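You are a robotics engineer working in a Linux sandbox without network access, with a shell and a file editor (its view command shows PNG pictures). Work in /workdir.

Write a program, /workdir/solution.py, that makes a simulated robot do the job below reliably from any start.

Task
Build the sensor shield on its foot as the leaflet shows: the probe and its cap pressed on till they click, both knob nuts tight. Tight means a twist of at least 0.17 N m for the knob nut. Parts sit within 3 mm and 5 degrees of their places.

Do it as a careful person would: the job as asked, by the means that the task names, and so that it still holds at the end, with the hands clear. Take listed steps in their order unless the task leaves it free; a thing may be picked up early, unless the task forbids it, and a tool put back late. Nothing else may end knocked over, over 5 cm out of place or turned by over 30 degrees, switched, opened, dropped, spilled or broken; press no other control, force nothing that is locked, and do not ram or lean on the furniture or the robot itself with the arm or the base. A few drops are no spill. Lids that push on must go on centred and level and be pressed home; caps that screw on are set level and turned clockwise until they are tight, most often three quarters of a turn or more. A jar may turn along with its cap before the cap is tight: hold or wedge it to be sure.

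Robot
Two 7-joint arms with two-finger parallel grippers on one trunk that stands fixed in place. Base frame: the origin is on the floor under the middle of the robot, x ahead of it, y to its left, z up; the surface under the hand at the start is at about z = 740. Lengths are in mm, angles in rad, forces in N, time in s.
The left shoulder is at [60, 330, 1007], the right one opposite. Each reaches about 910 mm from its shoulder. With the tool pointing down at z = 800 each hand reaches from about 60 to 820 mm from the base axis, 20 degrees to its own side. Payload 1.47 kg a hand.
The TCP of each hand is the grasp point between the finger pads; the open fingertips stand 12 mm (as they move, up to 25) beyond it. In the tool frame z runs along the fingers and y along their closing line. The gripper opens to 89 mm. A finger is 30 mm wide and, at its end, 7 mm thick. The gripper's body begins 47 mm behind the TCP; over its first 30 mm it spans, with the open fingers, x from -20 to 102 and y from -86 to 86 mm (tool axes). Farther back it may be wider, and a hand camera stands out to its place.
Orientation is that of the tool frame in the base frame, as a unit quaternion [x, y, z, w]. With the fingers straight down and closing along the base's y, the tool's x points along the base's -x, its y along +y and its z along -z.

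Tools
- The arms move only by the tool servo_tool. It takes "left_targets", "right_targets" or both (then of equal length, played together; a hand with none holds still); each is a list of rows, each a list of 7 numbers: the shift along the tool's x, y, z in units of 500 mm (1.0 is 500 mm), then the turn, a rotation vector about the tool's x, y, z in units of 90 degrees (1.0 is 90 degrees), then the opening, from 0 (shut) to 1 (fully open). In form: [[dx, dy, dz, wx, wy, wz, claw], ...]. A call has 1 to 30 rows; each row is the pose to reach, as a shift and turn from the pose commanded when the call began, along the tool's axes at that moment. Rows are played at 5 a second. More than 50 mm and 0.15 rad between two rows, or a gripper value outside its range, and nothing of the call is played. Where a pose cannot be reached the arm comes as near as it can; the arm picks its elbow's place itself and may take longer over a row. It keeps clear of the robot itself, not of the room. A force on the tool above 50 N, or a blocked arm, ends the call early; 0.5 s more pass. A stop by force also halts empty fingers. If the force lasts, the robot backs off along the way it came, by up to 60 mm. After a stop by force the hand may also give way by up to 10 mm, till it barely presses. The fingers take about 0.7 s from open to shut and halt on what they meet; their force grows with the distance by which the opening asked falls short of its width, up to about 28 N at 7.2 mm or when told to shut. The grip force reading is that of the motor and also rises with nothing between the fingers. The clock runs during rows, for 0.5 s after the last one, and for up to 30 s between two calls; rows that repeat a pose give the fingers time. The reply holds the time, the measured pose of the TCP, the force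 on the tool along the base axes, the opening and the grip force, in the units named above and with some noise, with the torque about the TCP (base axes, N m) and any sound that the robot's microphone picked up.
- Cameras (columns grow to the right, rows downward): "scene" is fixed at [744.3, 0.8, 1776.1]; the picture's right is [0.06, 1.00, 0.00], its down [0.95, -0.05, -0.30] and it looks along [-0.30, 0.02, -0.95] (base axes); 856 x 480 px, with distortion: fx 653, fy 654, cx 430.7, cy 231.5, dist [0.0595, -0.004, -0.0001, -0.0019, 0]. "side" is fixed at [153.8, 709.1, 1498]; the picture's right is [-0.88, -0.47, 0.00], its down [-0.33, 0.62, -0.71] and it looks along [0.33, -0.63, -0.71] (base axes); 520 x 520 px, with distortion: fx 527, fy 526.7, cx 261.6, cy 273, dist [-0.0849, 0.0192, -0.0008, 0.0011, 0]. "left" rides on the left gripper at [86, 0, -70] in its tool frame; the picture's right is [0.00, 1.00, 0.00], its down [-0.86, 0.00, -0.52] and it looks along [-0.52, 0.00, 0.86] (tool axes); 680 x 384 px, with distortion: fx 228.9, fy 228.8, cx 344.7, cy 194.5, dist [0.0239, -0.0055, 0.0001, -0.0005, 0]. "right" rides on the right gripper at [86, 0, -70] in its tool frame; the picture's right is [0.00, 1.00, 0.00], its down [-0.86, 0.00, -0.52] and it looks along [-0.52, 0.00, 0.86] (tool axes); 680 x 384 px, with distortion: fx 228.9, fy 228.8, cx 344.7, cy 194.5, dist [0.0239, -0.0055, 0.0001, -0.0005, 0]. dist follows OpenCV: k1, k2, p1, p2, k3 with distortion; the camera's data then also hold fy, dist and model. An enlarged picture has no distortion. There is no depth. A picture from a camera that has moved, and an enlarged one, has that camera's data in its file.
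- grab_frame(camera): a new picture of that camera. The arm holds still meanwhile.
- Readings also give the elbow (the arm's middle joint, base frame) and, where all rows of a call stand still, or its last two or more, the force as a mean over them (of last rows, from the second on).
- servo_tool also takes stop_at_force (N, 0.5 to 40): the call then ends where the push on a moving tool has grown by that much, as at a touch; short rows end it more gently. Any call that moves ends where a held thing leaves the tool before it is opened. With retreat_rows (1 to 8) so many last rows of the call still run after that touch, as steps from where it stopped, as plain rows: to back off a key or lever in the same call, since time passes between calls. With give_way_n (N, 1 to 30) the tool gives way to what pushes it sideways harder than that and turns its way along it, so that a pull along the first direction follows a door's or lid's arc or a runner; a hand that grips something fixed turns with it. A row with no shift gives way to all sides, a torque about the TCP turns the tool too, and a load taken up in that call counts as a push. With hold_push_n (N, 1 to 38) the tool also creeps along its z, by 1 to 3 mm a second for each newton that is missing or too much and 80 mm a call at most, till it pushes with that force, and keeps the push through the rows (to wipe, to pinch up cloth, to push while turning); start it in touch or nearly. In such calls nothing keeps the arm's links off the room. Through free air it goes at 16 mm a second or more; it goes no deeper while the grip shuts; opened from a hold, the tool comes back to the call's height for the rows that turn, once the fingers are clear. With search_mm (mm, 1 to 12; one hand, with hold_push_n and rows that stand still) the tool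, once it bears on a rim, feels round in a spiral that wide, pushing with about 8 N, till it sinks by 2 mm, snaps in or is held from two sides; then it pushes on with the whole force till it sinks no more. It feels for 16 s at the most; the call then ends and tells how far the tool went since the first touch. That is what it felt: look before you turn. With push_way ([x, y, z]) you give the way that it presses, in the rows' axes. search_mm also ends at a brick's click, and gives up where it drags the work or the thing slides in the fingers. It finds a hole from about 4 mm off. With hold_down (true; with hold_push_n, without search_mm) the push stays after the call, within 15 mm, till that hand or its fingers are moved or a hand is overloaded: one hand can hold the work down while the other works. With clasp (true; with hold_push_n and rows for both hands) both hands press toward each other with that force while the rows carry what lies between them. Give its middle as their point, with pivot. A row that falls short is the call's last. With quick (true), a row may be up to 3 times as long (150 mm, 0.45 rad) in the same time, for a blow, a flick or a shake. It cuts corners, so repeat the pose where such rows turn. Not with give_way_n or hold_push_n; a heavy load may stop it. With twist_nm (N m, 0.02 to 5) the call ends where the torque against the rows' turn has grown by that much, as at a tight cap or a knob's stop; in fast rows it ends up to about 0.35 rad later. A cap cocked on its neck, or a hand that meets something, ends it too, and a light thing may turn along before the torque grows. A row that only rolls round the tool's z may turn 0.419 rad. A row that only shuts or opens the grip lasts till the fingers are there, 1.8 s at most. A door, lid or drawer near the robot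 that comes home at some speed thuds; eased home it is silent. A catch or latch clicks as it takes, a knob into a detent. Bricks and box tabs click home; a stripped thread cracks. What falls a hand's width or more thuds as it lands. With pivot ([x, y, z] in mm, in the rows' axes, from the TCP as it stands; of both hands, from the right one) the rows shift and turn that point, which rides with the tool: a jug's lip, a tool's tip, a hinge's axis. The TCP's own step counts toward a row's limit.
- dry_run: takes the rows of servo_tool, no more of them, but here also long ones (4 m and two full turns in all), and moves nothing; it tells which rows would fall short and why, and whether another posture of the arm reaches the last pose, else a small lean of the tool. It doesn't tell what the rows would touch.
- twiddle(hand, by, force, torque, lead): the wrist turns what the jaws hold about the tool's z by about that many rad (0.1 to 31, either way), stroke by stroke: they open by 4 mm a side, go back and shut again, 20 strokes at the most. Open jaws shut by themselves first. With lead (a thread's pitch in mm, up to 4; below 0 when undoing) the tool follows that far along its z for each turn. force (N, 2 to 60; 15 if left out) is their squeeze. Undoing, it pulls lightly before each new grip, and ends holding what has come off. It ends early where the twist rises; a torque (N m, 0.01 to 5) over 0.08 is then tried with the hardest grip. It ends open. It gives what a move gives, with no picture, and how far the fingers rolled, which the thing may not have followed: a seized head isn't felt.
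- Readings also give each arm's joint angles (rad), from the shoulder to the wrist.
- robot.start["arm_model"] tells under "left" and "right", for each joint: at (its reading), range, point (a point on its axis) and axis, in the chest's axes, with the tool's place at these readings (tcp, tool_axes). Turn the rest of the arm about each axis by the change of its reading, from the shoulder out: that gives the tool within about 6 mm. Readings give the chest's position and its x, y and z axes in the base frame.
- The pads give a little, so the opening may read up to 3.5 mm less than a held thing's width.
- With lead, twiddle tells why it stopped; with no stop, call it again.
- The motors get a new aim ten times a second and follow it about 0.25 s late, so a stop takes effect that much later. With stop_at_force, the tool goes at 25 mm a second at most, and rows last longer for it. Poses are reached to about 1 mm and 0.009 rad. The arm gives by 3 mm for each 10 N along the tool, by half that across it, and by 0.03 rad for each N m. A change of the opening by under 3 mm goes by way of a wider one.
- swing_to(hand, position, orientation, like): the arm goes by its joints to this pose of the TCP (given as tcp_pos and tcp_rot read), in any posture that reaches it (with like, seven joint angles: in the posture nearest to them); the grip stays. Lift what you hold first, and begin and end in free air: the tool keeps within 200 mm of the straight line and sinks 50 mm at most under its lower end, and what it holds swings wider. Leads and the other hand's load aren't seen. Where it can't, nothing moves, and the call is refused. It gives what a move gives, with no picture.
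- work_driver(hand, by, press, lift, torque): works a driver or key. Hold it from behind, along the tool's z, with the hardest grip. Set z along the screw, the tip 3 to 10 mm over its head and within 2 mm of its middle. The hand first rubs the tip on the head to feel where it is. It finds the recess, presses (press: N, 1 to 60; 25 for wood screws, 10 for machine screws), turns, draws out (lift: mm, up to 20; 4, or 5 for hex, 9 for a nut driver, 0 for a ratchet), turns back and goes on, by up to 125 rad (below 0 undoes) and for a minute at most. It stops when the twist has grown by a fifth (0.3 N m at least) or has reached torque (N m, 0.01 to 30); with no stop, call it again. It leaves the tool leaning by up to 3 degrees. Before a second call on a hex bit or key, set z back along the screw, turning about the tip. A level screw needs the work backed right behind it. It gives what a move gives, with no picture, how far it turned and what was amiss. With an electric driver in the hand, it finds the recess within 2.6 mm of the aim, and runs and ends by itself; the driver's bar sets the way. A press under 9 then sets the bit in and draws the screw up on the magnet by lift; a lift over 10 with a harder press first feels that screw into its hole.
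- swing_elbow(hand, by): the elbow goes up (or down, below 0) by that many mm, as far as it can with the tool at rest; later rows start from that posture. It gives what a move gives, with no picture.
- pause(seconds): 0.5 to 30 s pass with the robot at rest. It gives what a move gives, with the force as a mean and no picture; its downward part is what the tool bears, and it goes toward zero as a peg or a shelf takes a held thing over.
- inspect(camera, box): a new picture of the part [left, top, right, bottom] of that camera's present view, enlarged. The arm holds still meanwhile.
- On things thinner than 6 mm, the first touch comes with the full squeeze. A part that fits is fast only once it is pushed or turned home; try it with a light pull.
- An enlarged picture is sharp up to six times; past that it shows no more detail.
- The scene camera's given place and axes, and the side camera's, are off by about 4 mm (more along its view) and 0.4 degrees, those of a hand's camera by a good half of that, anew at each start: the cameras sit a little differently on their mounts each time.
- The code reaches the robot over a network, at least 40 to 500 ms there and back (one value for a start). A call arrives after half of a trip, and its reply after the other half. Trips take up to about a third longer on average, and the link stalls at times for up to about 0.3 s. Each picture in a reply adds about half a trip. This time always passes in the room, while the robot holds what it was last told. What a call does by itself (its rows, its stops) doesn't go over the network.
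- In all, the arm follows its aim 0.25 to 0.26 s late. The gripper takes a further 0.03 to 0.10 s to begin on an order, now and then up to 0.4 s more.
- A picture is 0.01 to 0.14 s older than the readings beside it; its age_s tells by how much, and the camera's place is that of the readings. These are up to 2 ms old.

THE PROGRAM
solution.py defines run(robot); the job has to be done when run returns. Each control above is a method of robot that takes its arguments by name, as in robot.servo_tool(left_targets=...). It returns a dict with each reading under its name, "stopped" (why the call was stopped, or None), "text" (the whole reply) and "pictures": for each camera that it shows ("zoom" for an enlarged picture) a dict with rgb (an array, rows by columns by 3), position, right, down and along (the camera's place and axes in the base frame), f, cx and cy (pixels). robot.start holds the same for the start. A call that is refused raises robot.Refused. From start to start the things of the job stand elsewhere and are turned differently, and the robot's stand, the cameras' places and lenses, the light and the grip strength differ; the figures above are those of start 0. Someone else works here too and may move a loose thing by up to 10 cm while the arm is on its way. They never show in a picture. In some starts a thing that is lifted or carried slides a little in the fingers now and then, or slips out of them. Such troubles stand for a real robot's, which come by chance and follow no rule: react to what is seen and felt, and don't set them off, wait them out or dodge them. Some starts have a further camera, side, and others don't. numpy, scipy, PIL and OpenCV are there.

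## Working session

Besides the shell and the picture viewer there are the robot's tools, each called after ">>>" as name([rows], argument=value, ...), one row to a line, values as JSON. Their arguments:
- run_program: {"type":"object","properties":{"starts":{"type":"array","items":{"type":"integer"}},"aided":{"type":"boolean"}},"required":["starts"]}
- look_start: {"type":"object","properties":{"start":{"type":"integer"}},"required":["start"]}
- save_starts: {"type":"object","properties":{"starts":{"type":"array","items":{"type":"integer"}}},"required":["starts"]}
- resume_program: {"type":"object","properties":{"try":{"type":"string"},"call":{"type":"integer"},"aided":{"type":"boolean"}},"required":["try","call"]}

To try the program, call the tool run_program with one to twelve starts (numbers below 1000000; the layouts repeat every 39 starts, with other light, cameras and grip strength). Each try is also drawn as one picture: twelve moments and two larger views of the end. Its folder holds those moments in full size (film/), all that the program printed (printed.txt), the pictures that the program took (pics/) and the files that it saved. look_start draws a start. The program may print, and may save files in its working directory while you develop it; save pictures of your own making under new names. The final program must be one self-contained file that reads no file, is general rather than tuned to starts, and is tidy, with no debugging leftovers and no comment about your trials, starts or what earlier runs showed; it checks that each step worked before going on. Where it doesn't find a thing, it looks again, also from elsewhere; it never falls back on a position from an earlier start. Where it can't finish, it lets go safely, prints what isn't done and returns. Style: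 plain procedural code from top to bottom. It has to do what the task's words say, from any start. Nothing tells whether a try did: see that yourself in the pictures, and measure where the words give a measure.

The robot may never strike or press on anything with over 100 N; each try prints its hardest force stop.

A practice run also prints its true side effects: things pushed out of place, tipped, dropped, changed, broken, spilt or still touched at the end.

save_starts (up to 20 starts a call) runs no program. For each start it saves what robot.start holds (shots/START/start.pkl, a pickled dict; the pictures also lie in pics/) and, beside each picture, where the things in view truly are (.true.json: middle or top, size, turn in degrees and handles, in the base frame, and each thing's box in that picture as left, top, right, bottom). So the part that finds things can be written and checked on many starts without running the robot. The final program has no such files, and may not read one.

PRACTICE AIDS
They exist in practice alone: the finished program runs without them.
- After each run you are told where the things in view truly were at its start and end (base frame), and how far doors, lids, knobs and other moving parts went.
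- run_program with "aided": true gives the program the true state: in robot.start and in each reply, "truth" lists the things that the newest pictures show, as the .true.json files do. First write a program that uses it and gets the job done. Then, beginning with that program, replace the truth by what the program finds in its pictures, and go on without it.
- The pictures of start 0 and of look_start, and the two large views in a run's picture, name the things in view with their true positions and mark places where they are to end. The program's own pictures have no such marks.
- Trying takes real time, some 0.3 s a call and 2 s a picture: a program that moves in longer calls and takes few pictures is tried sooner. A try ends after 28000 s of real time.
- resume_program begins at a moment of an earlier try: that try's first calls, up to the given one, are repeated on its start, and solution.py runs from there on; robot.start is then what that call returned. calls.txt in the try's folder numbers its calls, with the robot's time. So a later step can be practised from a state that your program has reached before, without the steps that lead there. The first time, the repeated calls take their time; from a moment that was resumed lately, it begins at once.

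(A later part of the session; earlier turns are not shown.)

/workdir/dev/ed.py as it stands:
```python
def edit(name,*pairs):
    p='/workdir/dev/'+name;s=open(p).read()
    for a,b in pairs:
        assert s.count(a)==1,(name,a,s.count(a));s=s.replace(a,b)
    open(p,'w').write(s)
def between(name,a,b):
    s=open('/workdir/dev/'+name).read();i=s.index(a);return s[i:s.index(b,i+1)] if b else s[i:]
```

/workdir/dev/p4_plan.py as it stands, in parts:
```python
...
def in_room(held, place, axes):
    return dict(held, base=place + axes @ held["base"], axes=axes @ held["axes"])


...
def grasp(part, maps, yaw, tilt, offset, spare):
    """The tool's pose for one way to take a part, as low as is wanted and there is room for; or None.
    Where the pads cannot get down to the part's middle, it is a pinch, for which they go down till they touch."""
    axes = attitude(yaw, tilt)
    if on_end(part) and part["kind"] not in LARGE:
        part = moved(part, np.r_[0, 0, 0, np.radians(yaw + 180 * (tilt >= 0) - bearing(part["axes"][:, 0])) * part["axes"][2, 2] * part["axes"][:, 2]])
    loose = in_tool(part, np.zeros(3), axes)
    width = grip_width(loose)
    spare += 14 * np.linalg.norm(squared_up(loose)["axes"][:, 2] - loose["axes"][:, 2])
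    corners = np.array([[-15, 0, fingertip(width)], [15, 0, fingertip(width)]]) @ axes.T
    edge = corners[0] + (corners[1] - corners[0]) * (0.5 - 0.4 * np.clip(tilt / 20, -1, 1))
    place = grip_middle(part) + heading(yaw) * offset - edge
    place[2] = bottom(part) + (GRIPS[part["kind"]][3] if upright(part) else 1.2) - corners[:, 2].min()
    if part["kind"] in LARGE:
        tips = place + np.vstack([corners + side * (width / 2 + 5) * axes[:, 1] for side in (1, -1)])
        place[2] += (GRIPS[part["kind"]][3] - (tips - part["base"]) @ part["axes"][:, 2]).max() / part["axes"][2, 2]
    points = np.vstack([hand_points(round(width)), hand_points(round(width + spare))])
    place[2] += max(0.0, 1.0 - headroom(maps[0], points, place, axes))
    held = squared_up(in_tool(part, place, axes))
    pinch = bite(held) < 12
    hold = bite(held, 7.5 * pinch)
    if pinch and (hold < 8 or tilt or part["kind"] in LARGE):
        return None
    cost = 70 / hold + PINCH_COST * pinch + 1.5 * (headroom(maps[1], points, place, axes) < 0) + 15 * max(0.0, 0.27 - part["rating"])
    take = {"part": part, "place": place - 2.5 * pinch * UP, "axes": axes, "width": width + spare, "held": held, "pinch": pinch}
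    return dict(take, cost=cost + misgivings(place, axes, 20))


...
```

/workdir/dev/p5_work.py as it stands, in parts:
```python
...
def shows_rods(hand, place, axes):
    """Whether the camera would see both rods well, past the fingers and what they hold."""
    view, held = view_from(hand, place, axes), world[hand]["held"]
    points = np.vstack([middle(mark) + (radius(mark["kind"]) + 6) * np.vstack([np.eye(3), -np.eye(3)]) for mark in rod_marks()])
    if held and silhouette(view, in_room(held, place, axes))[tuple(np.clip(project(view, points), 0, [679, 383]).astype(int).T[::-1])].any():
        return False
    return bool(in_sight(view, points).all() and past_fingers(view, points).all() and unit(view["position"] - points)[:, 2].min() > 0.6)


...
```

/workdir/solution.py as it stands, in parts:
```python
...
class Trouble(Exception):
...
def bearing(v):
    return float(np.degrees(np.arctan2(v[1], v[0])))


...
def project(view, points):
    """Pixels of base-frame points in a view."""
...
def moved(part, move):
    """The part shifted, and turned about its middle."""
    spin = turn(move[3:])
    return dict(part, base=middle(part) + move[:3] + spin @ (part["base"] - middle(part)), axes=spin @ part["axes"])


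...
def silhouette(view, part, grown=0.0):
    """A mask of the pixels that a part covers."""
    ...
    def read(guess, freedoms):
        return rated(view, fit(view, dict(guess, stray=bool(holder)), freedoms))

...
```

```bash
cd /workdir; python - <<'E'
exec(open('/workdir/dev/ed.py').read())
edit('p4_plan.py',('''        part = moved(part, np.r_[0, 0, 0, np.radians(yaw + 180 * (tilt >= 0) - bearing(part["axes"][:, 0])) * part["axes"][2, 2] * part["axes"][:, 2]])
''','''        spin = np.radians(yaw + 180 * (tilt >= 0) - bearing(part["axes"][:, 0]))
        part = moved(part, np.r_[0, 0, 0, spin * part["axes"][2, 2] * part["axes"][:, 2]])
'''))
edit('p5_work.py',('''    if held and silhouette(view, in_room(held, place, axes))[tuple(np.clip(project(view, points), 0, [679, 383]).astype(int).T[::-1])].any():
''','''    columns, rows = np.clip(project(view, points), 0, [679, 383]).astype(int).T
    if held and silhouette(view, in_room(held, place, axes))[rows, columns].any():
'''))
E
sed -n 88,118p dev/p4_plan.py | grep -n spin; cat dev/p[1-5]_*.py > solution.py; python -c "import solution"; python -m pyflakes solution.py 2>&1 | head; grep -n "open(\|pickle\|truth\|np.load\|imwrite\|np.save" solution.py; grep -n "#" solution.py | grep -v -- "-----"; wc solution.py; cp solution.py dev/final_a.py
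```

```text
6:        spin = np.radians(yaw + 180 * (tilt >= 0) - bearing(part["axes"][:, 0]))
7:        part = moved(part, np.r_[0, 0, 0, spin * part["axes"][2, 2] * part["axes"][:, 2]])
python3.13: No module named pyflakes
275:# Each part is round: (height, radius) corners of its profile, then further rims as (height, offset, radius).
1068:# For each kind: the band of heights that the pads may take, its width, and the fingertips' height when it stands.
1701:# Where to aim in turn, in mm along and across the pads, when a part does not go on.
 2043 12608 99063 solution.py
```

>>> run_program(starts=[142,143,144,145,146,147,148,149,150,151,152,153])

```text
start 142: the program ran to its end; ended at 1690 s after 773 calls; force stops 0; side effects: none; picture: runs/030_start142/film.png
truly, at the start (base frame, mm): shield spacer middle [237.0, 251.0, 748.0], turned 27.0 degrees; shield spacer middle [562.0, 53.0, 759.0], turned -68.0 degrees; louvre ring middle [335.0, 285.0, 763.0], turned -90.0 degrees; shield spacer middle [380.0, -83.0, 759.0], turned 8.0 degrees; shield spacer middle [593.0, -214.0, 748.0], turned -107.0 degrees; louvre ring middle [335.0, 435.0, 763.0], turned -90.0 degrees; shield spacer middle [238.0, 162.0, 748.0], turned 19.0 degrees; shield spacer middle [371.0, -270.0, 759.0], turned -16.0 degrees; louvre ring middle [485.0, 285.0, 763.0], turned -90.0 degrees; shield spacer middle [240.0, -72.0, 746.0], turned -89.0 degrees; shield spacer middle [426.0, -272.0, 759.0], turned 112.0 degrees; louvre ring middle [485.0, 435.0, 763.0], turned -90.0 degrees; shield spacer middle [397.0, -37.0, 759.0], turned 93.0 degrees; shield spacer middle [228.0, -185.0, 748.0], turned -11.0 degrees; shield roof middle [480.0, -50.0, 764.0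], turned -90.0 degrees; temperature probe middle [522.0, 51.0, 775.0], turned 8.0 degrees
truly, at the end (base frame, mm): shield spacer middle [431.0, 158.0, 849.0], turned -66.0 degrees; shield spacer middle [432.0, 158.0, 775.0], turned -83.0 degrees; louvre ring middle [431.0, 122.0, 783.0], turned -90.0 degrees; shield spacer middle [431.0, 158.0, 793.0], turned 44.0 degrees; shield spacer middle [430.0, 85.0, 793.0], turned -57.0 degrees; louvre ring middle [431.0, 121.0, 838.0], turned -91.0 degrees; shield spacer middle [431.0, 84.0, 830.0], turned 94.0 degrees; shield spacer middle [431.0, 158.0, 830.0], turned -28.0 degrees; louvre ring middle [430.0, 122.0, 802.0], turned -91.0 degrees; shield spacer middle [431.0, 85.0, 849.0], turned -26.0 degrees; shield spacer middle [431.0, 85.0, 812.0], turned 172.0 degrees; louvre ring middle [431.0, 120.0, 820.0], turned -91.0 degrees; shield spacer middle [431.0, 85.0, 775.0], turned 80.0 degrees; shield spacer middle [431.0, 158.0, 812.0], turned 39.0 degrees; shield roof middle [431.0, 122.0, 858.0], turned -91.0 degrees; temperature probe middle [431.0, 121.0, 791.0], turned 23.0 degrees
Trying a knob nut again: swing_to was refused: it found no way there; nothing moved.
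The sensor shield is built.

start 143: the program ran to its end; ended at 1335 s after 719 calls; force stops 0; side effects: none; picture: runs/030_start143/film.png
truly, at the start (base frame, mm): shield spacer middle [686.0, 103.0, 759.0], turned 161.0 degrees; shield spacer middle [462.0, 74.0, 759.0], turned 178.0 degrees; louvre ring middle [485.0, 185.0, 763.0], turned -90.0 degrees; shield spacer middle [557.0, -363.0, 759.0], turned 164.0 degrees; shield spacer middle [695.0, 62.0, 759.0], turned -3.0 degrees; louvre ring middle [485.0, 335.0, 763.0], turned -90.0 degrees; shield spacer middle [678.0, -5.0, 759.0], turned 73.0 degrees; shield spacer middle [389.0, 47.0, 748.0], turned -83.0 degrees; louvre ring middle [635.0, 185.0, 763.0], turned -90.0 degrees; shield spacer middle [385.0, -307.0, 748.0], turned -25.0 degrees; shield spacer middle [372.0, -152.0, 746.0], turned -91.0 degrees; louvre ring middle [635.0, 335.0, 763.0], turned -90.0 degrees; shield spacer middle [590.0, -396.0, 748.0], turned 172.0 degrees; shield spacer middle [484.0, -123.0, 759.0], turned -127.0 degrees; shield roof middle [630.0, -150.0, 764.0], turned -90.0 degrees; temperature probe middle [377.0, -61.0, 764.0], turned 148.0 degrees
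truly, at the end (base frame, mm): shield spacer middle [581.0, 59.0, 812.0], turned 170.0 degrees; shield spacer middle [582.0, 58.0, 849.0], turned -157.0 degrees; louvre ring middle [580.0, 23.0, 783.0], turned -91.0 degrees; shield spacer middle [579.0, -15.0, 775.0], turned -128.0 degrees; shield spacer middle [582.0, 58.0, 793.0], turned -1.0 degrees; louvre ring middle [580.0, 21.0, 838.0], turned -92.0 degrees; shield spacer middle [582.0, 58.0, 775.0], turned 90.0 degrees; shield spacer middle [580.0, -15.0, 812.0], turned -10.0 degrees; louvre ring middle [580.0, 21.0, 802.0], turned -92.0 degrees; shield spacer middle [579.0, -15.0, 830.0], turned -36.0 degrees; shield spacer middle [582.0, 59.0, 830.0], turned -68.0 degrees; louvre ring middle [581.0, 22.0, 820.0], turned -92.0 degrees; shield spacer middle [579.0, -15.0, 849.0], turned 155.0 degrees; shield spacer middle [579.0, -16.0, 793.0], turned -100.0 degrees; shield roof middle [581.0, 23.0, 858.0], turned -92.0 degrees; temperature probe middle [580.0, 22.0, 791.0], turned 72.0 degrees
Trying a spacer of level 2 again: the spacer is not between the fingers.
The sensor shield is built.

start 144: the program ran to its end; ended at 1466 s after 730 calls; force stops 0; side effects: none; picture: runs/030_start144/film.png
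truly, at the start (base frame, mm): shield spacer middle [224.0, 104.0, 748.0], turned -123.0 degrees; shield spacer middle [306.0, -438.0, 746.0], turned 3.0 degrees; louvre ring middle [318.0, 119.0, 763.0], turned -76.0 degrees; shield spacer middle [584.0, -321.0, 748.0], turned 116.0 degrees; shield spacer middle [466.0, -419.0, 759.0], turned 123.0 degrees; louvre ring middle [335.0, 285.0, 763.0], turned -90.0 degrees; shield spacer middle [338.0, -416.0, 759.0], turned -30.0 degrees; shield spacer middle [227.0, -166.0, 748.0], turned 112.0 degrees; louvre ring middle [485.0, 135.0, 763.0], turned -90.0 degrees; shield spacer middle [431.0, -450.0, 748.0], turned 96.0 degrees; shield spacer middle [334.0, -58.0, 759.0], turned 61.0 degrees; louvre ring middle [485.0, 285.0, 763.0], turned -90.0 degrees; shield spacer middle [367.0, -201.0, 759.0], turned 62.0 degrees; shield spacer middle [256.0, -244.0, 759.0], turned 15.0 degrees; shield roof middle [480.0, -200.0, 764.0], turned -90.0 degrees; temperature probe middle [558.0, -1.0, 775.0], turned -87.0 degrees
truly, at the end (base frame, mm): shield spacer middle [431.0, -64.0, 775.0], turned 179.0 degrees; shield spacer middle [430.0, -64.0, 849.0], turned 74.0 degrees; louvre ring middle [431.0, -28.0, 802.0], turned -90.0 degrees; shield spacer middle [431.0, -64.0, 830.0], turned 111.0 degrees; shield spacer middle [431.0, -64.0, 793.0], turned -158.0 degrees; louvre ring middle [430.0, -27.0, 838.0], turned -91.0 degrees; shield spacer middle [431.0, 10.0, 849.0], turned 22.0 degrees; shield spacer middle [431.0, 9.0, 793.0], turned 54.0 degrees; louvre ring middle [431.0, -27.0, 783.0], turned -90.0 degrees; shield spacer middle [431.0, 9.0, 830.0], turned 77.0 degrees; shield spacer middle [431.0,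 10.0, 775.0], turned 71.0 degrees; louvre ring middle [430.0, -27.0, 820.0], turned -90.0 degrees; shield spacer middle [431.0, 10.0, 812.0], turned 94.0 degrees; shield spacer middle [431.0, -64.0, 812.0], turned 59.0 degrees; shield roof middle [431.0, -26.0, 858.0], turned -90.0 degrees; temperature probe middle [431.0, -27.0, 791.0], turned -101.0 degrees
Trying a spacer of level 2 again: the right hand did not get to [430.   7. 957.].
Trying a spacer of level 2 again: the right hand did not get to [405. -18. 917.].
Trying a spacer of level 4 again: the spacer is not between the fingers.
The sensor shield is built.

start 145: the program ran to its end; ended at 1235 s after 667 calls; force stops 0; side effects: none; picture: runs/030_start145/film.png
truly, at the start (base frame, mm): shield spacer middle [632.0, 123.0, 759.0], turned 170.0 degrees; shield spacer middle [659.0, -88.0, 759.0], turned -24.0 degrees; louvre ring middle [435.0, 285.0, 763.0], turned -90.0 degrees; shield spacer middle [367.0, -66.0, 759.0], turned 33.0 degrees; shield spacer middle [459.0, 204.0, 759.0], turned -141.0 degrees; louvre ring middle [435.0, 435.0, 763.0], turned -90.0 degrees; shield spacer middle [332.0, -155.0, 748.0], turned -145.0 degrees; shield spacer middle [478.0, 26.0, 759.0], turned -72.0 degrees; louvre ring middle [585.0, 285.0, 763.0], turned -90.0 degrees; shield spacer middle [443.0, 103.0, 759.0], turned -91.0 degrees; shield spacer middle [487.0, -36.0, 759.0], turned -110.0 degrees; louvre ring middle [585.0, 435.0, 763.0], turned -90.0 degrees; shield spacer middle [334.0, -217.0, 748.0], turned -135.0 degrees; shield spacer middle [374.0, -289.0, 748.0], turned -112.0 degrees; shield roof middle [580.0, -50.0, 764.0], turned -90.0 degrees; temperature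 probe middle [331.0, 330.0, 764.0], turned 91.0 degrees
truly, at the end (base frame, mm): shield spacer middle [529.0, 85.0, 793.0], turned 178.0 degrees; shield spacer middle [532.0, 159.0, 830.0], turned -20.0 degrees; louvre ring middle [530.0, 122.0, 802.0], turned -92.0 degrees; shield spacer middle [529.0, 85.0, 812.0], turned 83.0 degrees; shield spacer middle [531.0, 158.0, 775.0], turned -164.0 degrees; louvre ring middle [531.0, 122.0, 838.0], turned -92.0 degrees; shield spacer middle [530.0, 85.0, 830.0], turned -155.0 degrees; shield spacer middle [529.0, 85.0, 775.0], turned -112.0 degrees; louvre ring middle [531.0, 120.0, 783.0], turned -91.0 degrees; shield spacer middle [531.0, 159.0, 793.0], turned -51.0 degrees; shield spacer middle [532.0, 159.0, 812.0], turned -104.0 degrees; louvre ring middle [530.0, 121.0, 820.0], turned -91.0 degrees; shield spacer middle [532.0, 158.0, 849.0], turned -47.0 degrees; shield spacer middle [530.0, 85.0, 849.0], turned -114.0 degrees; shield roof middle [530.0, 122.0, 858.0], turned -91.0 degrees; temperature probe middle [530.0, 121.0, 791.0], turned 44.0 degrees
Trying the cap again: the cap is not between the fingers.
The sensor shield is built.

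start 146: the program ran to its end; ended at 1509 s after 650 calls; force stops 0; side effects: none; picture: runs/030_start146/film.png
truly, at the start (base frame, mm): shield spacer middle [542.0, -416.0, 759.0], turned 89.0 degrees; shield spacer middle [383.0, -267.0, 748.0], turned 86.0 degrees; louvre ring middle [485.0, 135.0, 763.0], turned -90.0 degrees; shield spacer middle [374.0, -319.0, 748.0], turned -76.0 degrees; shield spacer middle [382.0, 97.0, 748.0], turned 144.0 degrees; louvre ring middle [485.0, 285.0, 763.0], turned -90.0 degrees; shield spacer middle [573.0, -438.0, 746.0], turned 4.0 degrees; shield spacer middle [680.0, -81.0, 759.0], turned 104.0 degrees; louvre ring middle [636.0, 123.0, 763.0], turned 162.0 degrees; shield spacer middle [644.0, -337.0, 759.0], turned 1.0 degrees; shield spacer middle [681.0, -15.0, 759.0], turned 91.0 degrees; louvre ring middle [635.0, 285.0, 763.0], turned -90.0 degrees; shield spacer middle [385.0, -192.0, 748.0], turned 50.0 degrees; shield spacer middle [579.0, -120.0, 759.0], turned -6.0 degrees; shield roof middle [630.0, -200.0, 764.0], turned -90.0 degrees; temperature probe middle [714.0, -27.0, 775.0], turned 107.0 degrees
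truly, at the end (base frame, mm): shield spacer middle [581.0, 9.0, 849.0], turned 79.0 degrees; shield spacer middle [581.0, 9.0, 830.0], turned 82.0 degrees; louvre ring middle [580.0, -27.0, 783.0], turned -91.0 degrees; shield spacer middle [580.0, -64.0, 830.0], turned 11.0 degrees; shield spacer middle [581.0, 9.0, 812.0], turned 106.0 degrees; louvre ring middle [580.0, -29.0, 838.0], turned -91.0 degrees; shield spacer middle [580.0, -65.0, 849.0], turned 22.0 degrees; shield spacer middle [581.0, 10.0, 793.0], turned 89.0 degrees; louvre ring middle [580.0, -27.0, 802.0], turned 89.0 degrees; shield spacer middle [581.0, -64.0, 793.0], turned 61.0 degrees; shield spacer middle [581.0, 9.0, 775.0], turned 103.0 degrees; louvre ring middle [580.0, -27.0, 820.0], turned -91.0 degrees; shield spacer middle [580.0, -64.0, 812.0], turned 38.0 degrees; shield spacer middle [580.0, -65.0, 775.0], turned -15.0 degrees; shield roof middle [581.0, -27.0, 858.0], turned -91.0 degrees; temperature probe middle [581.0, -28.0, 791.0], turned 151.0 degrees
Trying a spacer of level 2 again: the spacer is not between the fingers.
The sensor shield is built.

start 147: the program ran to its end; ended at 1848 s after 1093 calls; force stops 0; side effects: none; picture: runs/030_start147/film.png
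truly, at the start (base frame, mm): shield spacer middle [539.0, -17.0, 759.0], turned 125.0 degrees; shield spacer middle [389.0, -76.0, 746.0], turned 81.0 degrees; louvre ring middle [485.0, 285.0, 763.0], turned -90.0 degrees; shield spacer middle [443.0, 199.0, 759.0], turned -60.0 degrees; shield spacer middle [458.0, -273.0, 759.0], turned -24.0 degrees; louvre ring middle [485.0, 435.0, 763.0], turned -90.0 degrees; shield spacer middle [381.0, -220.0, 748.0], turned -107.0 degrees; shield spacer middle [742.0, -239.0, 746.0], turned 112.0 degrees; louvre ring middle [635.0, 285.0, 763.0], turned -90.0 degrees; shield spacer middle [728.0, -94.0, 746.0], turned 87.0 degrees; shield spacer middle [390.0, 109.0, 748.0], turned -177.0 degrees; louvre ring middle [635.0, 435.0, 763.0], turned -90.0 degrees; shield spacer middle [380.0, -169.0, 748.0], turned 136.0 degrees; shield spacer middle [611.0, -273.0, 759.0], turned 125.0 degrees; shield roof middle [630.0, -50.0, 764.0], turned -90.0 degrees; temperature probe middle [490.0, 61.0, 775.0], turned 104.0 degrees
truly, at the end (base frame, mm): shield spacer middle [580.0, 84.0, 775.0], turned -180.0 degrees; shield spacer middle [580.0, 158.0, 848.0], turned -68.0 degrees; louvre ring middle [581.0, 120.0, 801.0], turned -90.0 degrees; shield spacer middle [580.0, 157.0, 775.0], turned -49.0 degrees; shield spacer middle [580.0, 84.0, 811.0], turned 69.0 degrees; louvre ring middle [580.0, 120.0, 838.0], turned -90.0 degrees; shield spacer middle [579.0, 157.0, 811.0], turned -41.0 degrees; shield spacer middle [573.0, 108.0, 827.0], turned -175.0 degrees; louvre ring middle [581.0, 122.0, 783.0], turned -90.0 degrees; shield spacer middle [581.0, 84.0, 830.0], turned -7.0 degrees; shield spacer middle [580.0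, 157.0, 830.0], turned -175.0 degrees; louvre ring middle [579.0, 120.0, 820.0], turned -90.0 degrees; shield spacer middle [580.0, 157.0, 793.0], turned -148.0 degrees; shield spacer middle [580.0, 83.0, 793.0], turned 113.0 degrees; shield roof middle [630.0, -50.0, 764.0], turned -90.0 degrees; temperature probe middle [580.0, 121.0, 791.0], turned 74.0 degrees
Trying a spacer of level 5 again: the spacer does not go over the rod.
Trying again: no spacer is found that a hand can take.
Trying again: no spacer is found that a hand can take.
Stopped: no spacer is found that a hand can take.
Not done: a spacer of level 5, the roof, a knob nut, a knob nut, the tightening of the nuts.

start 148: the program ran to its end; ended at 1437 s after 809 calls; force stops 0; side effects: none; picture: runs/030_start148/film.png
truly, at the start (base frame, mm): shield spacer middle [381.0, 71.0, 748.0], turned 129.0 degrees; shield spacer middle [705.0, -15.0, 759.0], turned -42.0 degrees; louvre ring middle [485.0, 185.0, 763.0], turned -90.0 degrees; shield spacer middle [618.0, 100.0, 759.0], turned 10.0 degrees; shield spacer middle [558.0, -390.0, 748.0], turned -110.0 degrees; louvre ring middle [485.0, 335.0, 763.0], turned -90.0 degrees; shield spacer middle [415.0, 77.0, 759.0], turned -79.0 degrees; shield spacer middle [412.0, -180.0, 759.0], turned -167.0 degrees; louvre ring middle [635.0, 185.0, 763.0], turned -90.0 degrees; shield spacer middle [383.0, -283.0, 748.0], turned -48.0 degrees; shield spacer middle [381.0, -16.0, 746.0], turned -97.0 degrees; louvre ring middle [635.0, 335.0, 763.0], turned -90.0 degrees; shield spacer middle [378.0, -70.0, 748.0], turned -141.0 degrees; shield spacer middle [498.0, -68.0, 759.0], turned -8.0 degrees; shield roof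 middle [630.0, -150.0, 764.0], turned -90.0 degrees; temperature probe middle [540.0, -94.0, 775.0], turned -84.0 degrees
truly, at the end (base frame, mm): shield spacer middle [583.0, 59.0, 830.0], turned 121.0 degrees; shield spacer middle [583.0, 59.0, 793.0], turned -26.0 degrees; louvre ring middle [581.0, 21.0, 783.0], turned -92.0 degrees; shield spacer middle [583.0, 59.0, 775.0], turned -19.0 degrees; shield spacer middle [580.0, -14.0, 849.0], turned -112.0 degrees; louvre ring middle [581.0, 23.0, 838.0], turned -92.0 degrees; shield spacer middle [581.0, -14.0, 793.0], turned -136.0 degrees; shield spacer middle [581.0, -15.0, 812.0], turned -125.0 degrees; louvre ring middle [582.0, 21.0, 802.0], turned -92.0 degrees; shield spacer middle [581.0, -14.0, 830.0], turned -52.0 degrees; shield spacer middle [582.0, 59.0, 849.0], turned -129.0 degrees; louvre ring middle [583.0, 23.0, 820.0], turned -91.0 degrees; shield spacer middle [582.0, 59.0, 812.0], turned -86.0 degrees; shield spacer middle [581.0, -15.0, 775.0], turned -2.0 degrees; shield roof middle [582.0, 23.0, 858.0], turned -92.0 degrees; temperature probe middle [582.0, 22.0, 791.0], turned -86.0 degrees
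The sensor shield is built.

start 149: the program ran to its end; ended at 1359 s after 746 calls; force stops 0; side effects: none; picture: runs/030_start149/film.png
truly, at the start (base frame, mm): shield spacer middle [612.0, 187.0, 759.0], turned 151.0 degrees; shield spacer middle [382.0, -291.0, 748.0], turned 50.0 degrees; louvre ring middle [435.0, 285.0, 763.0], turned -90.0 degrees; shield spacer middle [620.0, 55.0, 759.0], turned -118.0 degrees; shield spacer middle [331.0, 139.0, 748.0], turned -52.0 degrees; louvre ring middle [435.0, 435.0, 763.0], turned -90.0 degrees; shield spacer middle [342.0, -281.0, 748.0], turned 99.0 degrees; shield spacer middle [703.0, -113.0, 748.0], turned -140.0 degrees; louvre ring middle [585.0, 285.0, 763.0], turned -90.0 degrees; shield spacer middle [702.0, -145.0, 748.0], turned -14.0 degrees; shield spacer middle [339.0, -72.0, 748.0], turned -168.0 degrees; louvre ring middle [585.0, 435.0, 763.0], turned -90.0 degrees; shield spacer middle [329.0, 101.0, 748.0], turned -103.0 degrees; shield spacer middle [438.0, 67.0, 759.0], turned -119.0 degrees; shield roof middle [580.0, -50.0, 764.0], turned -90.0 degrees; temperature probe middle [341.0, -17.0, 764.0], turned -137.0 degrees
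truly, at the end (base frame, mm): shield spacer middle [531.0, 161.0, 775.0], turned 152.0 degrees; shield spacer middle [531.0, 161.0, 849.0], turned 65.0 degrees; louvre ring middle [528.0, 124.0, 802.0], turned -94.0 degrees; shield spacer middle [526.0, 87.0, 775.0], turned -120.0 degrees; shield spacer middle [531.0, 161.0, 812.0], turned 14.0 degrees; louvre ring middle [528.0, 125.0, 838.0], turned -95.0 degrees; shield spacer middle [526.0, 88.0, 849.0], turned 168.0 degrees; shield spacer middle [531.0, 160.0, 830.0], turned -157.0 degrees; louvre ring middle [528.0, 123.0, 783.0], turned -95.0 degrees; shield spacer middle [525.0, 88.0, 830.0], turned -4.0 degrees; shield spacer middle [525.0, 88.0, 812.0], turned -76.0 degrees; louvre ring middle [529.0, 124.0, 820.0], turned -95.0 degrees; shield spacer middle [526.0, 87.0, 793.0], turned -53.0 degrees; shield spacer middle [531.0, 161.0, 793.0], turned -148.0 degrees; shield roof middle [528.0, 125.0, 858.0], turned -94.0 degrees; temperature probe middle [528.0, 124.0, 791.0], turned 144.0 degrees
Trying a spacer of level 1 again: the spacer is not between the fingers.
Trying a knob nut again: the nut has shifted too far in the fingers.
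The sensor shield is built.

start 150: the program ran to its end; ended at 1408 s after 812 calls; force stops 0; side effects: none; picture: runs/030_start150/film.png
truly, at the start (base frame, mm): shield spacer middle [298.0, -392.0, 748.0], turned 19.0 degrees; shield spacer middle [543.0, -22.0, 759.0], turned 161.0 degrees; louvre ring middle [346.0, 174.0, 763.0], turned 100.0 degrees; shield spacer middle [326.0, -190.0, 759.0], turned -52.0 degrees; shield spacer middle [523.0, -368.0, 759.0], turned 175.0 degrees; louvre ring middle [335.0, 335.0, 763.0], turned -90.0 degrees; shield spacer middle [227.0, -274.0, 746.0], turned -82.0 degrees; shield spacer middle [333.0, 59.0, 759.0], turned -155.0 degrees; louvre ring middle [485.0, 185.0, 763.0], turned -90.0 degrees; shield spacer middle [234.0, -342.0, 748.0], turned 147.0 degrees; shield spacer middle [356.0, -93.0, 759.0], turned -19.0 degrees; louvre ring middle [485.0, 335.0, 763.0], turned -90.0 degrees; shield spacer middle [233.0, -180.0, 748.0], turned 150.0 degrees; shield spacer middle [225.0, -236.0, 746.0], turned 87.0 degrees; shield roof middle [456.0, -124.0, 764.0], turned -104.0 degrees; temperature probe middle [231.0, -4.0, 764.0], turned 96.0 degrees
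truly, at the end (base frame, mm): shield spacer middle [430.0, -15.0, 849.0], turned 5.0 degrees; shield spacer middle [430.0, 58.0, 775.0], turned 176.0 degrees; louvre ring middle [431.0, 21.0, 802.0], turned 90.0 degrees; shield spacer middle [430.0, -16.0, 775.0], turned -66.0 degrees; shield spacer middle [431.0, -16.0, 793.0], turned 173.0 degrees; louvre ring middle [431.0, 21.0, 838.0], turned -90.0 degrees; shield spacer middle [430.0, 58.0, 830.0], turned 9.0 degrees; shield spacer middle [430.0, 58.0, 793.0], turned 128.0 degrees; louvre ring middle [430.0, 21.0, 783.0], turned -90.0 degrees; shield spacer middle [430.0, 58.0, 849.0], turned -128.0 degrees; shield spacer middle [430.0, 58.0, 812.0], turned -9.0 degrees; louvre ring middle [431.0, 21.0, 820.0], turned -90.0 degrees; shield spacer middle [430.0, -16.0, 812.0], turned 69.0 degrees; shield spacer middle [430.0, -15.0, 830.0], turned 96.0 degrees; shield roof middle [431.0, 22.0, 858.0], turned -90.0 degrees; temperature probe middle [430.0, 21.0, 791.0], turned 51.0 degrees
Trying a spacer of level 4 again: the left hand falls short of [ 226. -342.  788.].
Trying again: swing_to was refused: it found no way there; nothing moved.
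The sensor shield is built.

start 151: the program ran to its end; ended at 1481 s after 756 calls; force stops 0; side effects: none; picture: runs/030_start151/film.png
truly, at the start (base frame, mm): shield spacer middle [329.0, -83.0, 748.0], turned -51.0 degrees; shield spacer middle [325.0, 143.0, 748.0], turned 133.0 degrees; louvre ring middle [435.0, 235.0, 763.0], turned -90.0 degrees; shield spacer middle [413.0, -55.0, 759.0], turned -61.0 degrees; shield spacer middle [682.0, -77.0, 746.0], turned -88.0 degrees; louvre ring middle [435.0, 385.0, 763.0], turned -90.0 degrees; shield spacer middle [336.0, 5.0, 746.0], turned -93.0 degrees; shield spacer middle [332.0, 41.0, 748.0], turned -129.0 degrees; louvre ring middle [564.0, 237.0, 763.0], turned 180.0 degrees; shield spacer middle [562.0, -15.0, 759.0], turned 120.0 degrees; shield spacer middle [385.0, -339.0, 746.0], turned 176.0 degrees; louvre ring middle [585.0, 385.0, 763.0], turned -90.0 degrees; shield spacer middle [534.0, -352.0, 746.0], turned -132.0 degrees; shield spacer middle [325.0, -255.0, 746.0], turned 84.0 degrees; shield roof middle [580.0, -100.0, 764.0], turned -90.0 degrees; temperature probe middle [621.0, 64.0, 775.0], turned 29.0 degrees
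truly, at the end (base frame, mm): shield spacer middle [529.0, 34.0, 793.0], turned 3.0 degrees; shield spacer middle [530.0, 107.0, 793.0], turned 98.0 degrees; louvre ring middle [530.0, 71.0, 783.0], turned -91.0 degrees; shield spacer middle [530.0, 34.0, 775.0], turned -140.0 degrees; louvre ring middle [531.0, 72.0, 838.0], turned -91.0 degrees; shield spacer middle [531.0, 109.0, 830.0], turned 141.0 degrees; shield spacer middle [530.0, 108.0, 812.0], turned -69.0 degrees; louvre ring middle [530.0, 70.0, 802.0], turned 90.0 degrees; shield spacer middle [531.0, 108.0, 775.0], turned 84.0 degrees; shield spacer middle [530.0, 34.0, 830.0], turned -127.0 degrees; louvre ring middle [531.0, 71.0, 820.0], turned -90.0 degrees; shield spacer middle [531.0, 108.0, 849.0], turned -10.0 degrees; shield spacer middle [529.0, 34.0, 812.0], turned 114.0 degrees; shield roof middle [531.0, 72.0, 858.0], turned -91.0 degrees; temperature probe middle [530.0, 71.0, 791.0], turned 29.0 degrees; probe cap middle [530.0, 71.0, 808.0], turned -112.0 degrees
The sensor shield is built.

start 152: the program ran to its end; ended at 1600 s after 842 calls; force stops 0; side effects: none; picture: runs/030_start152/film.png
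truly, at the start (base frame, mm): shield spacer middle [436.0, 44.0, 759.0], turned -173.0 degrees; shield spacer middle [643.0, 24.0, 759.0], turned -74.0 degrees; louvre ring middle [435.0, 235.0, 763.0], turned -90.0 degrees; shield spacer middle [415.0, -324.0, 759.0], turned 120.0 degrees; shield spacer middle [574.0, -320.0, 759.0], turned 12.0 degrees; louvre ring middle [435.0, 385.0, 763.0], turned -90.0 degrees; shield spacer middle [342.0, -164.0, 748.0], turned -125.0 degrees; shield spacer middle [339.0, 33.0, 748.0], turned 22.0 degrees; louvre ring middle [585.0, 235.0, 763.0], turned -90.0 degrees; shield spacer middle [339.0, -210.0, 748.0], turned 22.0 degrees; shield spacer middle [440.0, 89.0, 759.0], turned 178.0 degrees; louvre ring middle [585.0, 385.0, 763.0], turned -90.0 degrees; shield spacer middle [340.0, -62.0, 746.0], turned 92.0 degrees; shield spacer middle [483.0, -345.0, 748.0], turned 30.0 degrees; shield roof middle [569.0, -77.0, 764.0], turned -174.0 degrees; temperature probe middle [447.0, 13.0, 775.0], turned -6.0 degrees
truly, at the end (base frame, mm): shield spacer middle [530.0, 34.0, 775.0], turned 176.0 degrees; shield spacer middle [531.0, 107.0, 793.0], turned -105.0 degrees; louvre ring middle [530.0, 72.0, 783.0], turned -91.0 degrees; shield spacer middle [531.0, 108.0, 830.0], turned 111.0 degrees; shield spacer middle [531.0, 34.0, 793.0], turned 9.0 degrees; louvre ring middle [531.0, 70.0, 838.0], turned -91.0 degrees; shield spacer middle [531.0, 108.0, 849.0], turned -49.0 degrees; shield spacer middle [532.0, 108.0, 812.0], turned 97.0 degrees; louvre ring middle [530.0, 70.0, 802.0], turned -91.0 degrees; shield spacer middle [530.0, 35.0, 812.0], turned 97.0 degrees; shield spacer middle [530.0, 108.0,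 775.0], turned 178.0 degrees; louvre ring middle [530.0, 72.0, 820.0], turned -91.0 degrees; shield spacer middle [530.0, 35.0, 849.0], turned 143.0 degrees; shield spacer middle [530.0, 34.0, 830.0], turned 24.0 degrees; shield roof middle [531.0, 72.0, 858.0], turned -91.0 degrees; temperature probe middle [531.0, 71.0, 791.0], turned -7.0 degrees
Trying a knob nut again: the nut has shifted too far in the fingers.
The sensor shield is built.

start 153: the program ran to its end; ended at 1641 s after 731 calls; force stops 0; side effects: none; picture: runs/030_start153/film.png
truly, at the start (base frame, mm): shield spacer middle [330.0, -101.0, 748.0], turned 14.0 degrees; shield spacer middle [499.0, -239.0, 748.0], turned -113.0 degrees; louvre ring middle [435.0, 335.0, 763.0], turned -90.0 degrees; shield spacer middle [332.0, 151.0, 748.0], turned -178.0 degrees; shield spacer middle [442.0, 93.0, 759.0], turned 142.0 degrees; louvre ring middle [435.0, 485.0, 763.0], turned -90.0 degrees; shield spacer middle [483.0, 65.0, 759.0], turned -152.0 degrees; shield spacer middle [642.0, 229.0, 759.0], turned 154.0 degrees; louvre ring middle [585.0, 335.0, 763.0], turned -90.0 degrees; shield spacer middle [692.0, -161.0, 748.0], turned -180.0 degrees; shield spacer middle [509.0, -168.0, 759.0], turned 100.0 degrees; louvre ring middle [585.0, 485.0, 763.0], turned -90.0 degrees; shield spacer middle [354.0, -238.0, 746.0], turned 86.0 degrees; shield spacer middle [450.0, -239.0, 746.0], turned 180.0 degrees; shield roof middle [580.0, 0.0, 764.0], turned -90.0 degrees; temperature probe middle [491.0, 9.0, 775.0], turned 89.0 degrees
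truly, at the end (base frame, mm): shield spacer middle [532.0, 206.0, 812.0], turned 104.0 degrees; shield spacer middle [531.0, 133.0, 830.0], turned -68.0 degrees; louvre ring middle [531.0, 171.0, 802.0], turned -90.0 degrees; shield spacer middle [530.0, 134.0, 793.0], turned -130.0 degrees; shield spacer middle [531.0, 207.0, 793.0], turned 131.0 degrees; louvre ring middle [530.0, 170.0, 838.0], turned -91.0 degrees; shield spacer middle [531.0, 133.0, 775.0], turned -132.0 degrees; shield spacer middle [531.0, 207.0, 775.0], turned 160.0 degrees; louvre ring middle [530.0, 169.0, 783.0], turned -91.0 degrees; shield spacer middle [531.0, 207.0, 830.0], turned 173.0 degrees; shield spacer middle [531.0, 133.0, 812.0], turned 165.0 degrees; louvre ring middle [530.0, 169.0, 820.0], turned -91.0 degrees; shield spacer middle [530.0, 134.0, 849.0], turned 110.0 degrees; shield spacer middle [532.0, 207.0, 849.0], turned -24.0 degrees; shield roof middle [531.0, 171.0, 858.0], turned -91.0 degrees; temperature probe middle [531.0, 170.0, 791.0], turned 74.0 degrees
The sensor shield is built.
```

```bash
cd /workdir; cmp solution.py dev/final_a.py && echo same; ls runs | tail -14; ls runs/030_start147 runs/030_start147/film; cat runs/030_start147/printed.txt; wc -l runs/030_start147/calls.txt; ls runs/030_start147/pics | wc -l
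```

```text
same
029_start134
029_start141
030_start142
030_start143
030_start144
030_start145
030_start146
030_start147
030_start148
030_start149
030_start150
030_start151
030_start152
030_start153
runs/030_start147:
calls.txt
film
film.png
pics
printed.txt
solution.py

runs/030_start147/film:
00_0s.png
01_62s.png
02_138s.png
03_192s.png
04_313s.png
05_434s.png
06_667s.png
07_915s.png
08_1130s.png
09_1319s.png
10_1629s.png
11_1848s.png
Trying a spacer of level 5 again: the spacer does not go over the rod.
Trying again: no spacer is found that a hand can take.
Trying again: no spacer is found that a hand can take.
Stopped: no spacer is found that a hand can take.
Not done: a spacer of level 5, the roof, a knob nut, a knob nut, the tightening of the nuts.
1093 runs/030_start147/calls.txt
512
```

View /workdir/runs/030_start147/film.png

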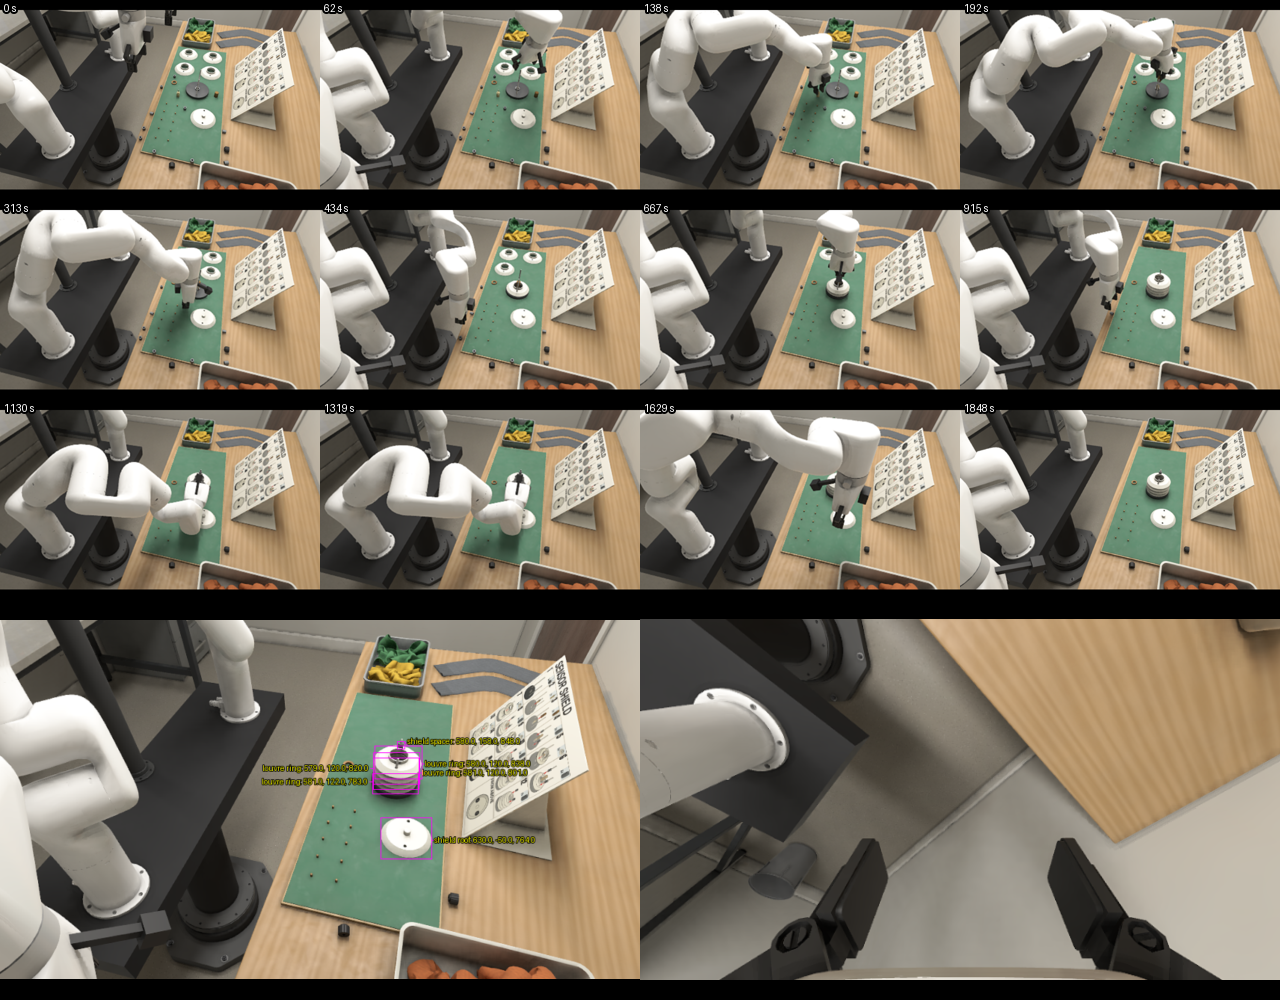

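```bash
cd /workdir/runs/030_start147; head -3 calls.txt | cut -c1-300; awk '{print}' calls.txt | cut -c1-170 | sed -n 500,720p
```

```text
1 2.6 s swing_to
2 4.3 s swing_to
3 6.1 s swing_to
500 807.4 s swing_to
501 807.6 s inspect
502 811.9 s servo_tool
503 813.6 s servo_tool
504 815.1 s servo_tool
505 816.1 s servo_tool
506 817.0 s servo_tool
507 818.2 s servo_tool
508 818.4 s inspect
509 819.7 s servo_tool
510 821.9 s swing_to
511 823.5 s swing_to
512 825.0 s swing_to
513 826.5 s swing_to
514 826.8 s inspect
515 828.5 s servo_tool
516 830.4 s swing_to
517 832.2 s swing_to
518 832.5 s inspect
519 833.8 s servo_tool
520 835.8 s swing_to
521 837.6 s swing_to
522 838.9 s servo_tool
523 840.3 s servo_tool
524 840.5 s inspect
525 841.8 s servo_tool
526 842.8 s servo_tool
527 843.7 s servo_tool
528 844.7 s servo_tool
529 845.7 s servo_tool
530 846.7 s servo_tool
531 847.7 s servo_tool
532 848.7 s servo_tool
533 849.7 s servo_tool
534 852.4 s servo_tool
535 855.0 s servo_tool
536 856.4 s servo_tool
537 857.6 s servo_tool
538 857.9 s inspect
539 859.7 s servo_tool
540 862.1 s swing_to
541 864.7 s swing_to
542 867.1 s swing_to
543 868.7 s swing_to
544 868.9 s inspect
545 872.7 s servo_tool
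546 873.6 s servo_tool
547 874.6 s servo_tool
548 875.5 s servo_tool
549 876.5 s servo_tool
550 877.5 s servo_tool
551 878.4 s servo_tool
552 879.4 s servo_tool
553 880.8 s servo_tool
554 882.5 s servo_tool
555 882.7 s inspect
556 884.1 s servo_tool
557 885.2 s servo_tool
558 887.7 s swing_to
559 889.4 s swing_to
560 889.6 s inspect
561 892.3 s servo_tool
562 892.6 s inspect
563 894.0 s servo_tool
564 895.0 s servo_tool
565 895.9 s servo_tool
566 896.9 s servo_tool
567 897.8 s servo_tool
568 898.8 s servo_tool
569 899.8 s servo_tool
570 900.7 s servo_tool
571 901.7 s servo_tool
572 904.4 s servo_tool
573 906.4 s servo_tool
574 908.0 s servo_tool
575 909.2 s servo_tool
576 909.4 s inspect
577 911.8 s servo_tool
578 914.2 s swing_to
579 915.3 s servo_tool
580 915.6 s inspect
581 932.2 s swing_to
582 932.4 s inspect
583 937.6 s servo_tool
584 938.7 s servo_tool
585 939.9 s servo_tool
586 940.9 s servo_tool
587 942.8 s servo_tool
588 944.0 s servo_tool
589 944.2 s inspect
590 945.5 s servo_tool
591 946.5 s servo_tool
592 947.9 s swing_to
593 949.0 s servo_tool
594 952.4 s servo_tool
595 953.7 s servo_tool
596 954.9 s servo_tool
597 960.1 s swing_to
598 960.3 s inspect
599 963.7 s servo_tool
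600 964.8 s servo_tool
601 966.6 s servo_tool
602 968.0 s servo_tool
603 968.2 s inspect
604 969.4 s servo_tool
605 970.8 s servo_tool
606 974.3 s swing_to
607 974.6 s inspect
608 978.9 s swing_to
609 982.8 s swing_to
610 983.9 s servo_tool
611 985.3 s servo_tool
612 985.6 s inspect
613 986.9 s servo_tool
614 987.8 s servo_tool
615 988.8 s servo_tool
616 989.7 s servo_tool
617 990.7 s servo_tool
618 991.6 s servo_tool
619 992.6 s servo_tool
620 993.5 s servo_tool
621 994.5 s servo_tool
622 997.1 s servo_tool
623 998.7 s servo_tool
624 1000.1 s servo_tool
625 1001.4 s servo_tool
626 1001.6 s inspect
627 1016.1 s servo_tool
628 1017.8 s swing_to
629 1019.5 s swing_to
630 1022.1 s swing_to
631 1023.8 s swing_to
632 1025.5 s servo_tool
633 1025.7 s inspect
634 1030.1 s servo_tool
635 1031.0 s servo_tool
636 1032.5 s servo_tool
637 1033.4 s servo_tool
638 1034.5 s servo_tool
639 1034.8 s inspect
640 1036.1 s servo_tool
641 1037.3 s servo_tool
642 1038.8 s swing_to
643 1040.3 s swing_to
644 1041.4 s servo_tool
645 1044.8 s servo_tool
646 1046.1 s servo_tool
647 1047.3 s servo_tool
648 1050.6 s swing_to
649 1050.9 s inspect
650 1054.9 s servo_tool
651 1056.5 s servo_tool
652 1057.4 s servo_tool
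653 1058.6 s servo_tool
654 1058.8 s inspect
655 1060.0 s servo_tool
656 1062.1 s servo_tool
657 1064.7 s swing_to
658 1066.5 s swing_to
659 1066.7 s inspect
660 1068.8 s servo_tool
661 1072.8 s swing_to
662 1076.4 s swing_to
663 1077.5 s servo_tool
664 1078.9 s servo_tool
665 1079.2 s inspect
666 1081.2 s servo_tool
667 1082.1 s servo_tool
668 1083.1 s servo_tool
669 1084.0 s servo_tool
670 1085.0 s servo_tool
671 1086.0 s servo_tool
672 1086.9 s servo_tool
673 1087.9 s servo_tool
674 1088.8 s servo_tool
675 1091.4 s servo_tool
676 1092.8 s servo_tool
677 1094.1 s servo_tool
678 1095.5 s servo_tool
679 1096.8 s servo_tool
680 1098.2 s servo_tool
681 1099.5 s servo_tool
682 1100.6 s servo_tool
683 1102.0 s servo_tool
684 1105.5 s swing_to
685 1109.2 s swing_to
686 1109.5 s inspect
687 1110.7 s servo_tool
688 1114.7 s swing_to
689 1118.1 s swing_to
690 1119.3 s servo_tool
691 1120.7 s servo_tool
692 1120.9 s inspect
693 1122.2 s servo_tool
694 1123.2 s servo_tool
695 1124.1 s servo_tool
696 1125.1 s servo_tool
697 1126.0 s servo_tool
698 1127.0 s servo_tool
699 1128.0 s servo_tool
700 1128.9 s servo_tool
701 1129.8 s servo_tool
702 1132.3 s servo_tool
703 1133.2 s servo_tool
704 1134.6 s servo_tool
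705 1138.1 s swing_to
706 1141.9 s swing_to
707 1142.2 s inspect
708 1143.6 s servo_tool
709 1147.5 s swing_to
710 1151.0 s swing_to
711 1152.1 s servo_tool
712 1153.5 s servo_tool
713 1153.8 s inspect
714 1155.0 s servo_tool
715 1156.0 s servo_tool
716 1157.0 s servo_tool
717 1157.9 s servo_tool
718 1160.0 s servo_tool
719 1160.9 s servo_tool
720 1162.3 s servo_tool
```

```bash
cd /workdir; python - <<'E'
from PIL import Image, ImageDraw
import glob
tiles=[]
for s in range(142,154):
    im=Image.open(f'runs/030_start{s}/film.png').crop((0,620,640,980))
    ImageDraw.Draw(im).text((5,5),str(s),fill=(255,0,0))
    f=sorted(glob.glob(f'runs/030_start{s}/film/*'))[-1]
    im2=Image.open(f); print(s,im2.size)
    tiles.append(im2)
W,H=tiles[0].size
m=Image.new('RGB',(4*400,3*360))
for i,(s,t) in enumerate(zip(range(142,154),tiles)):
    t=t.crop((int(W*.42),int(H*.1),int(W*.80),int(H*.72))).resize((400,360),Image.LANCZOS)
    ImageDraw.Draw(t).text((5,5),str(s),fill=(255,0,0))
    m.paste(t,((i%4)*400,(i//4)*360))
m.save('ends030.png')
E
```

```text
142 (640, 400)
143 (640, 400)
144 (640, 400)
145 (640, 400)
146 (640, 400)
147 (640, 400)
148 (640, 400)
149 (640, 400)
150 (640, 400)
151 (640, 400)
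152 (640, 400)
153 (640, 400)
```

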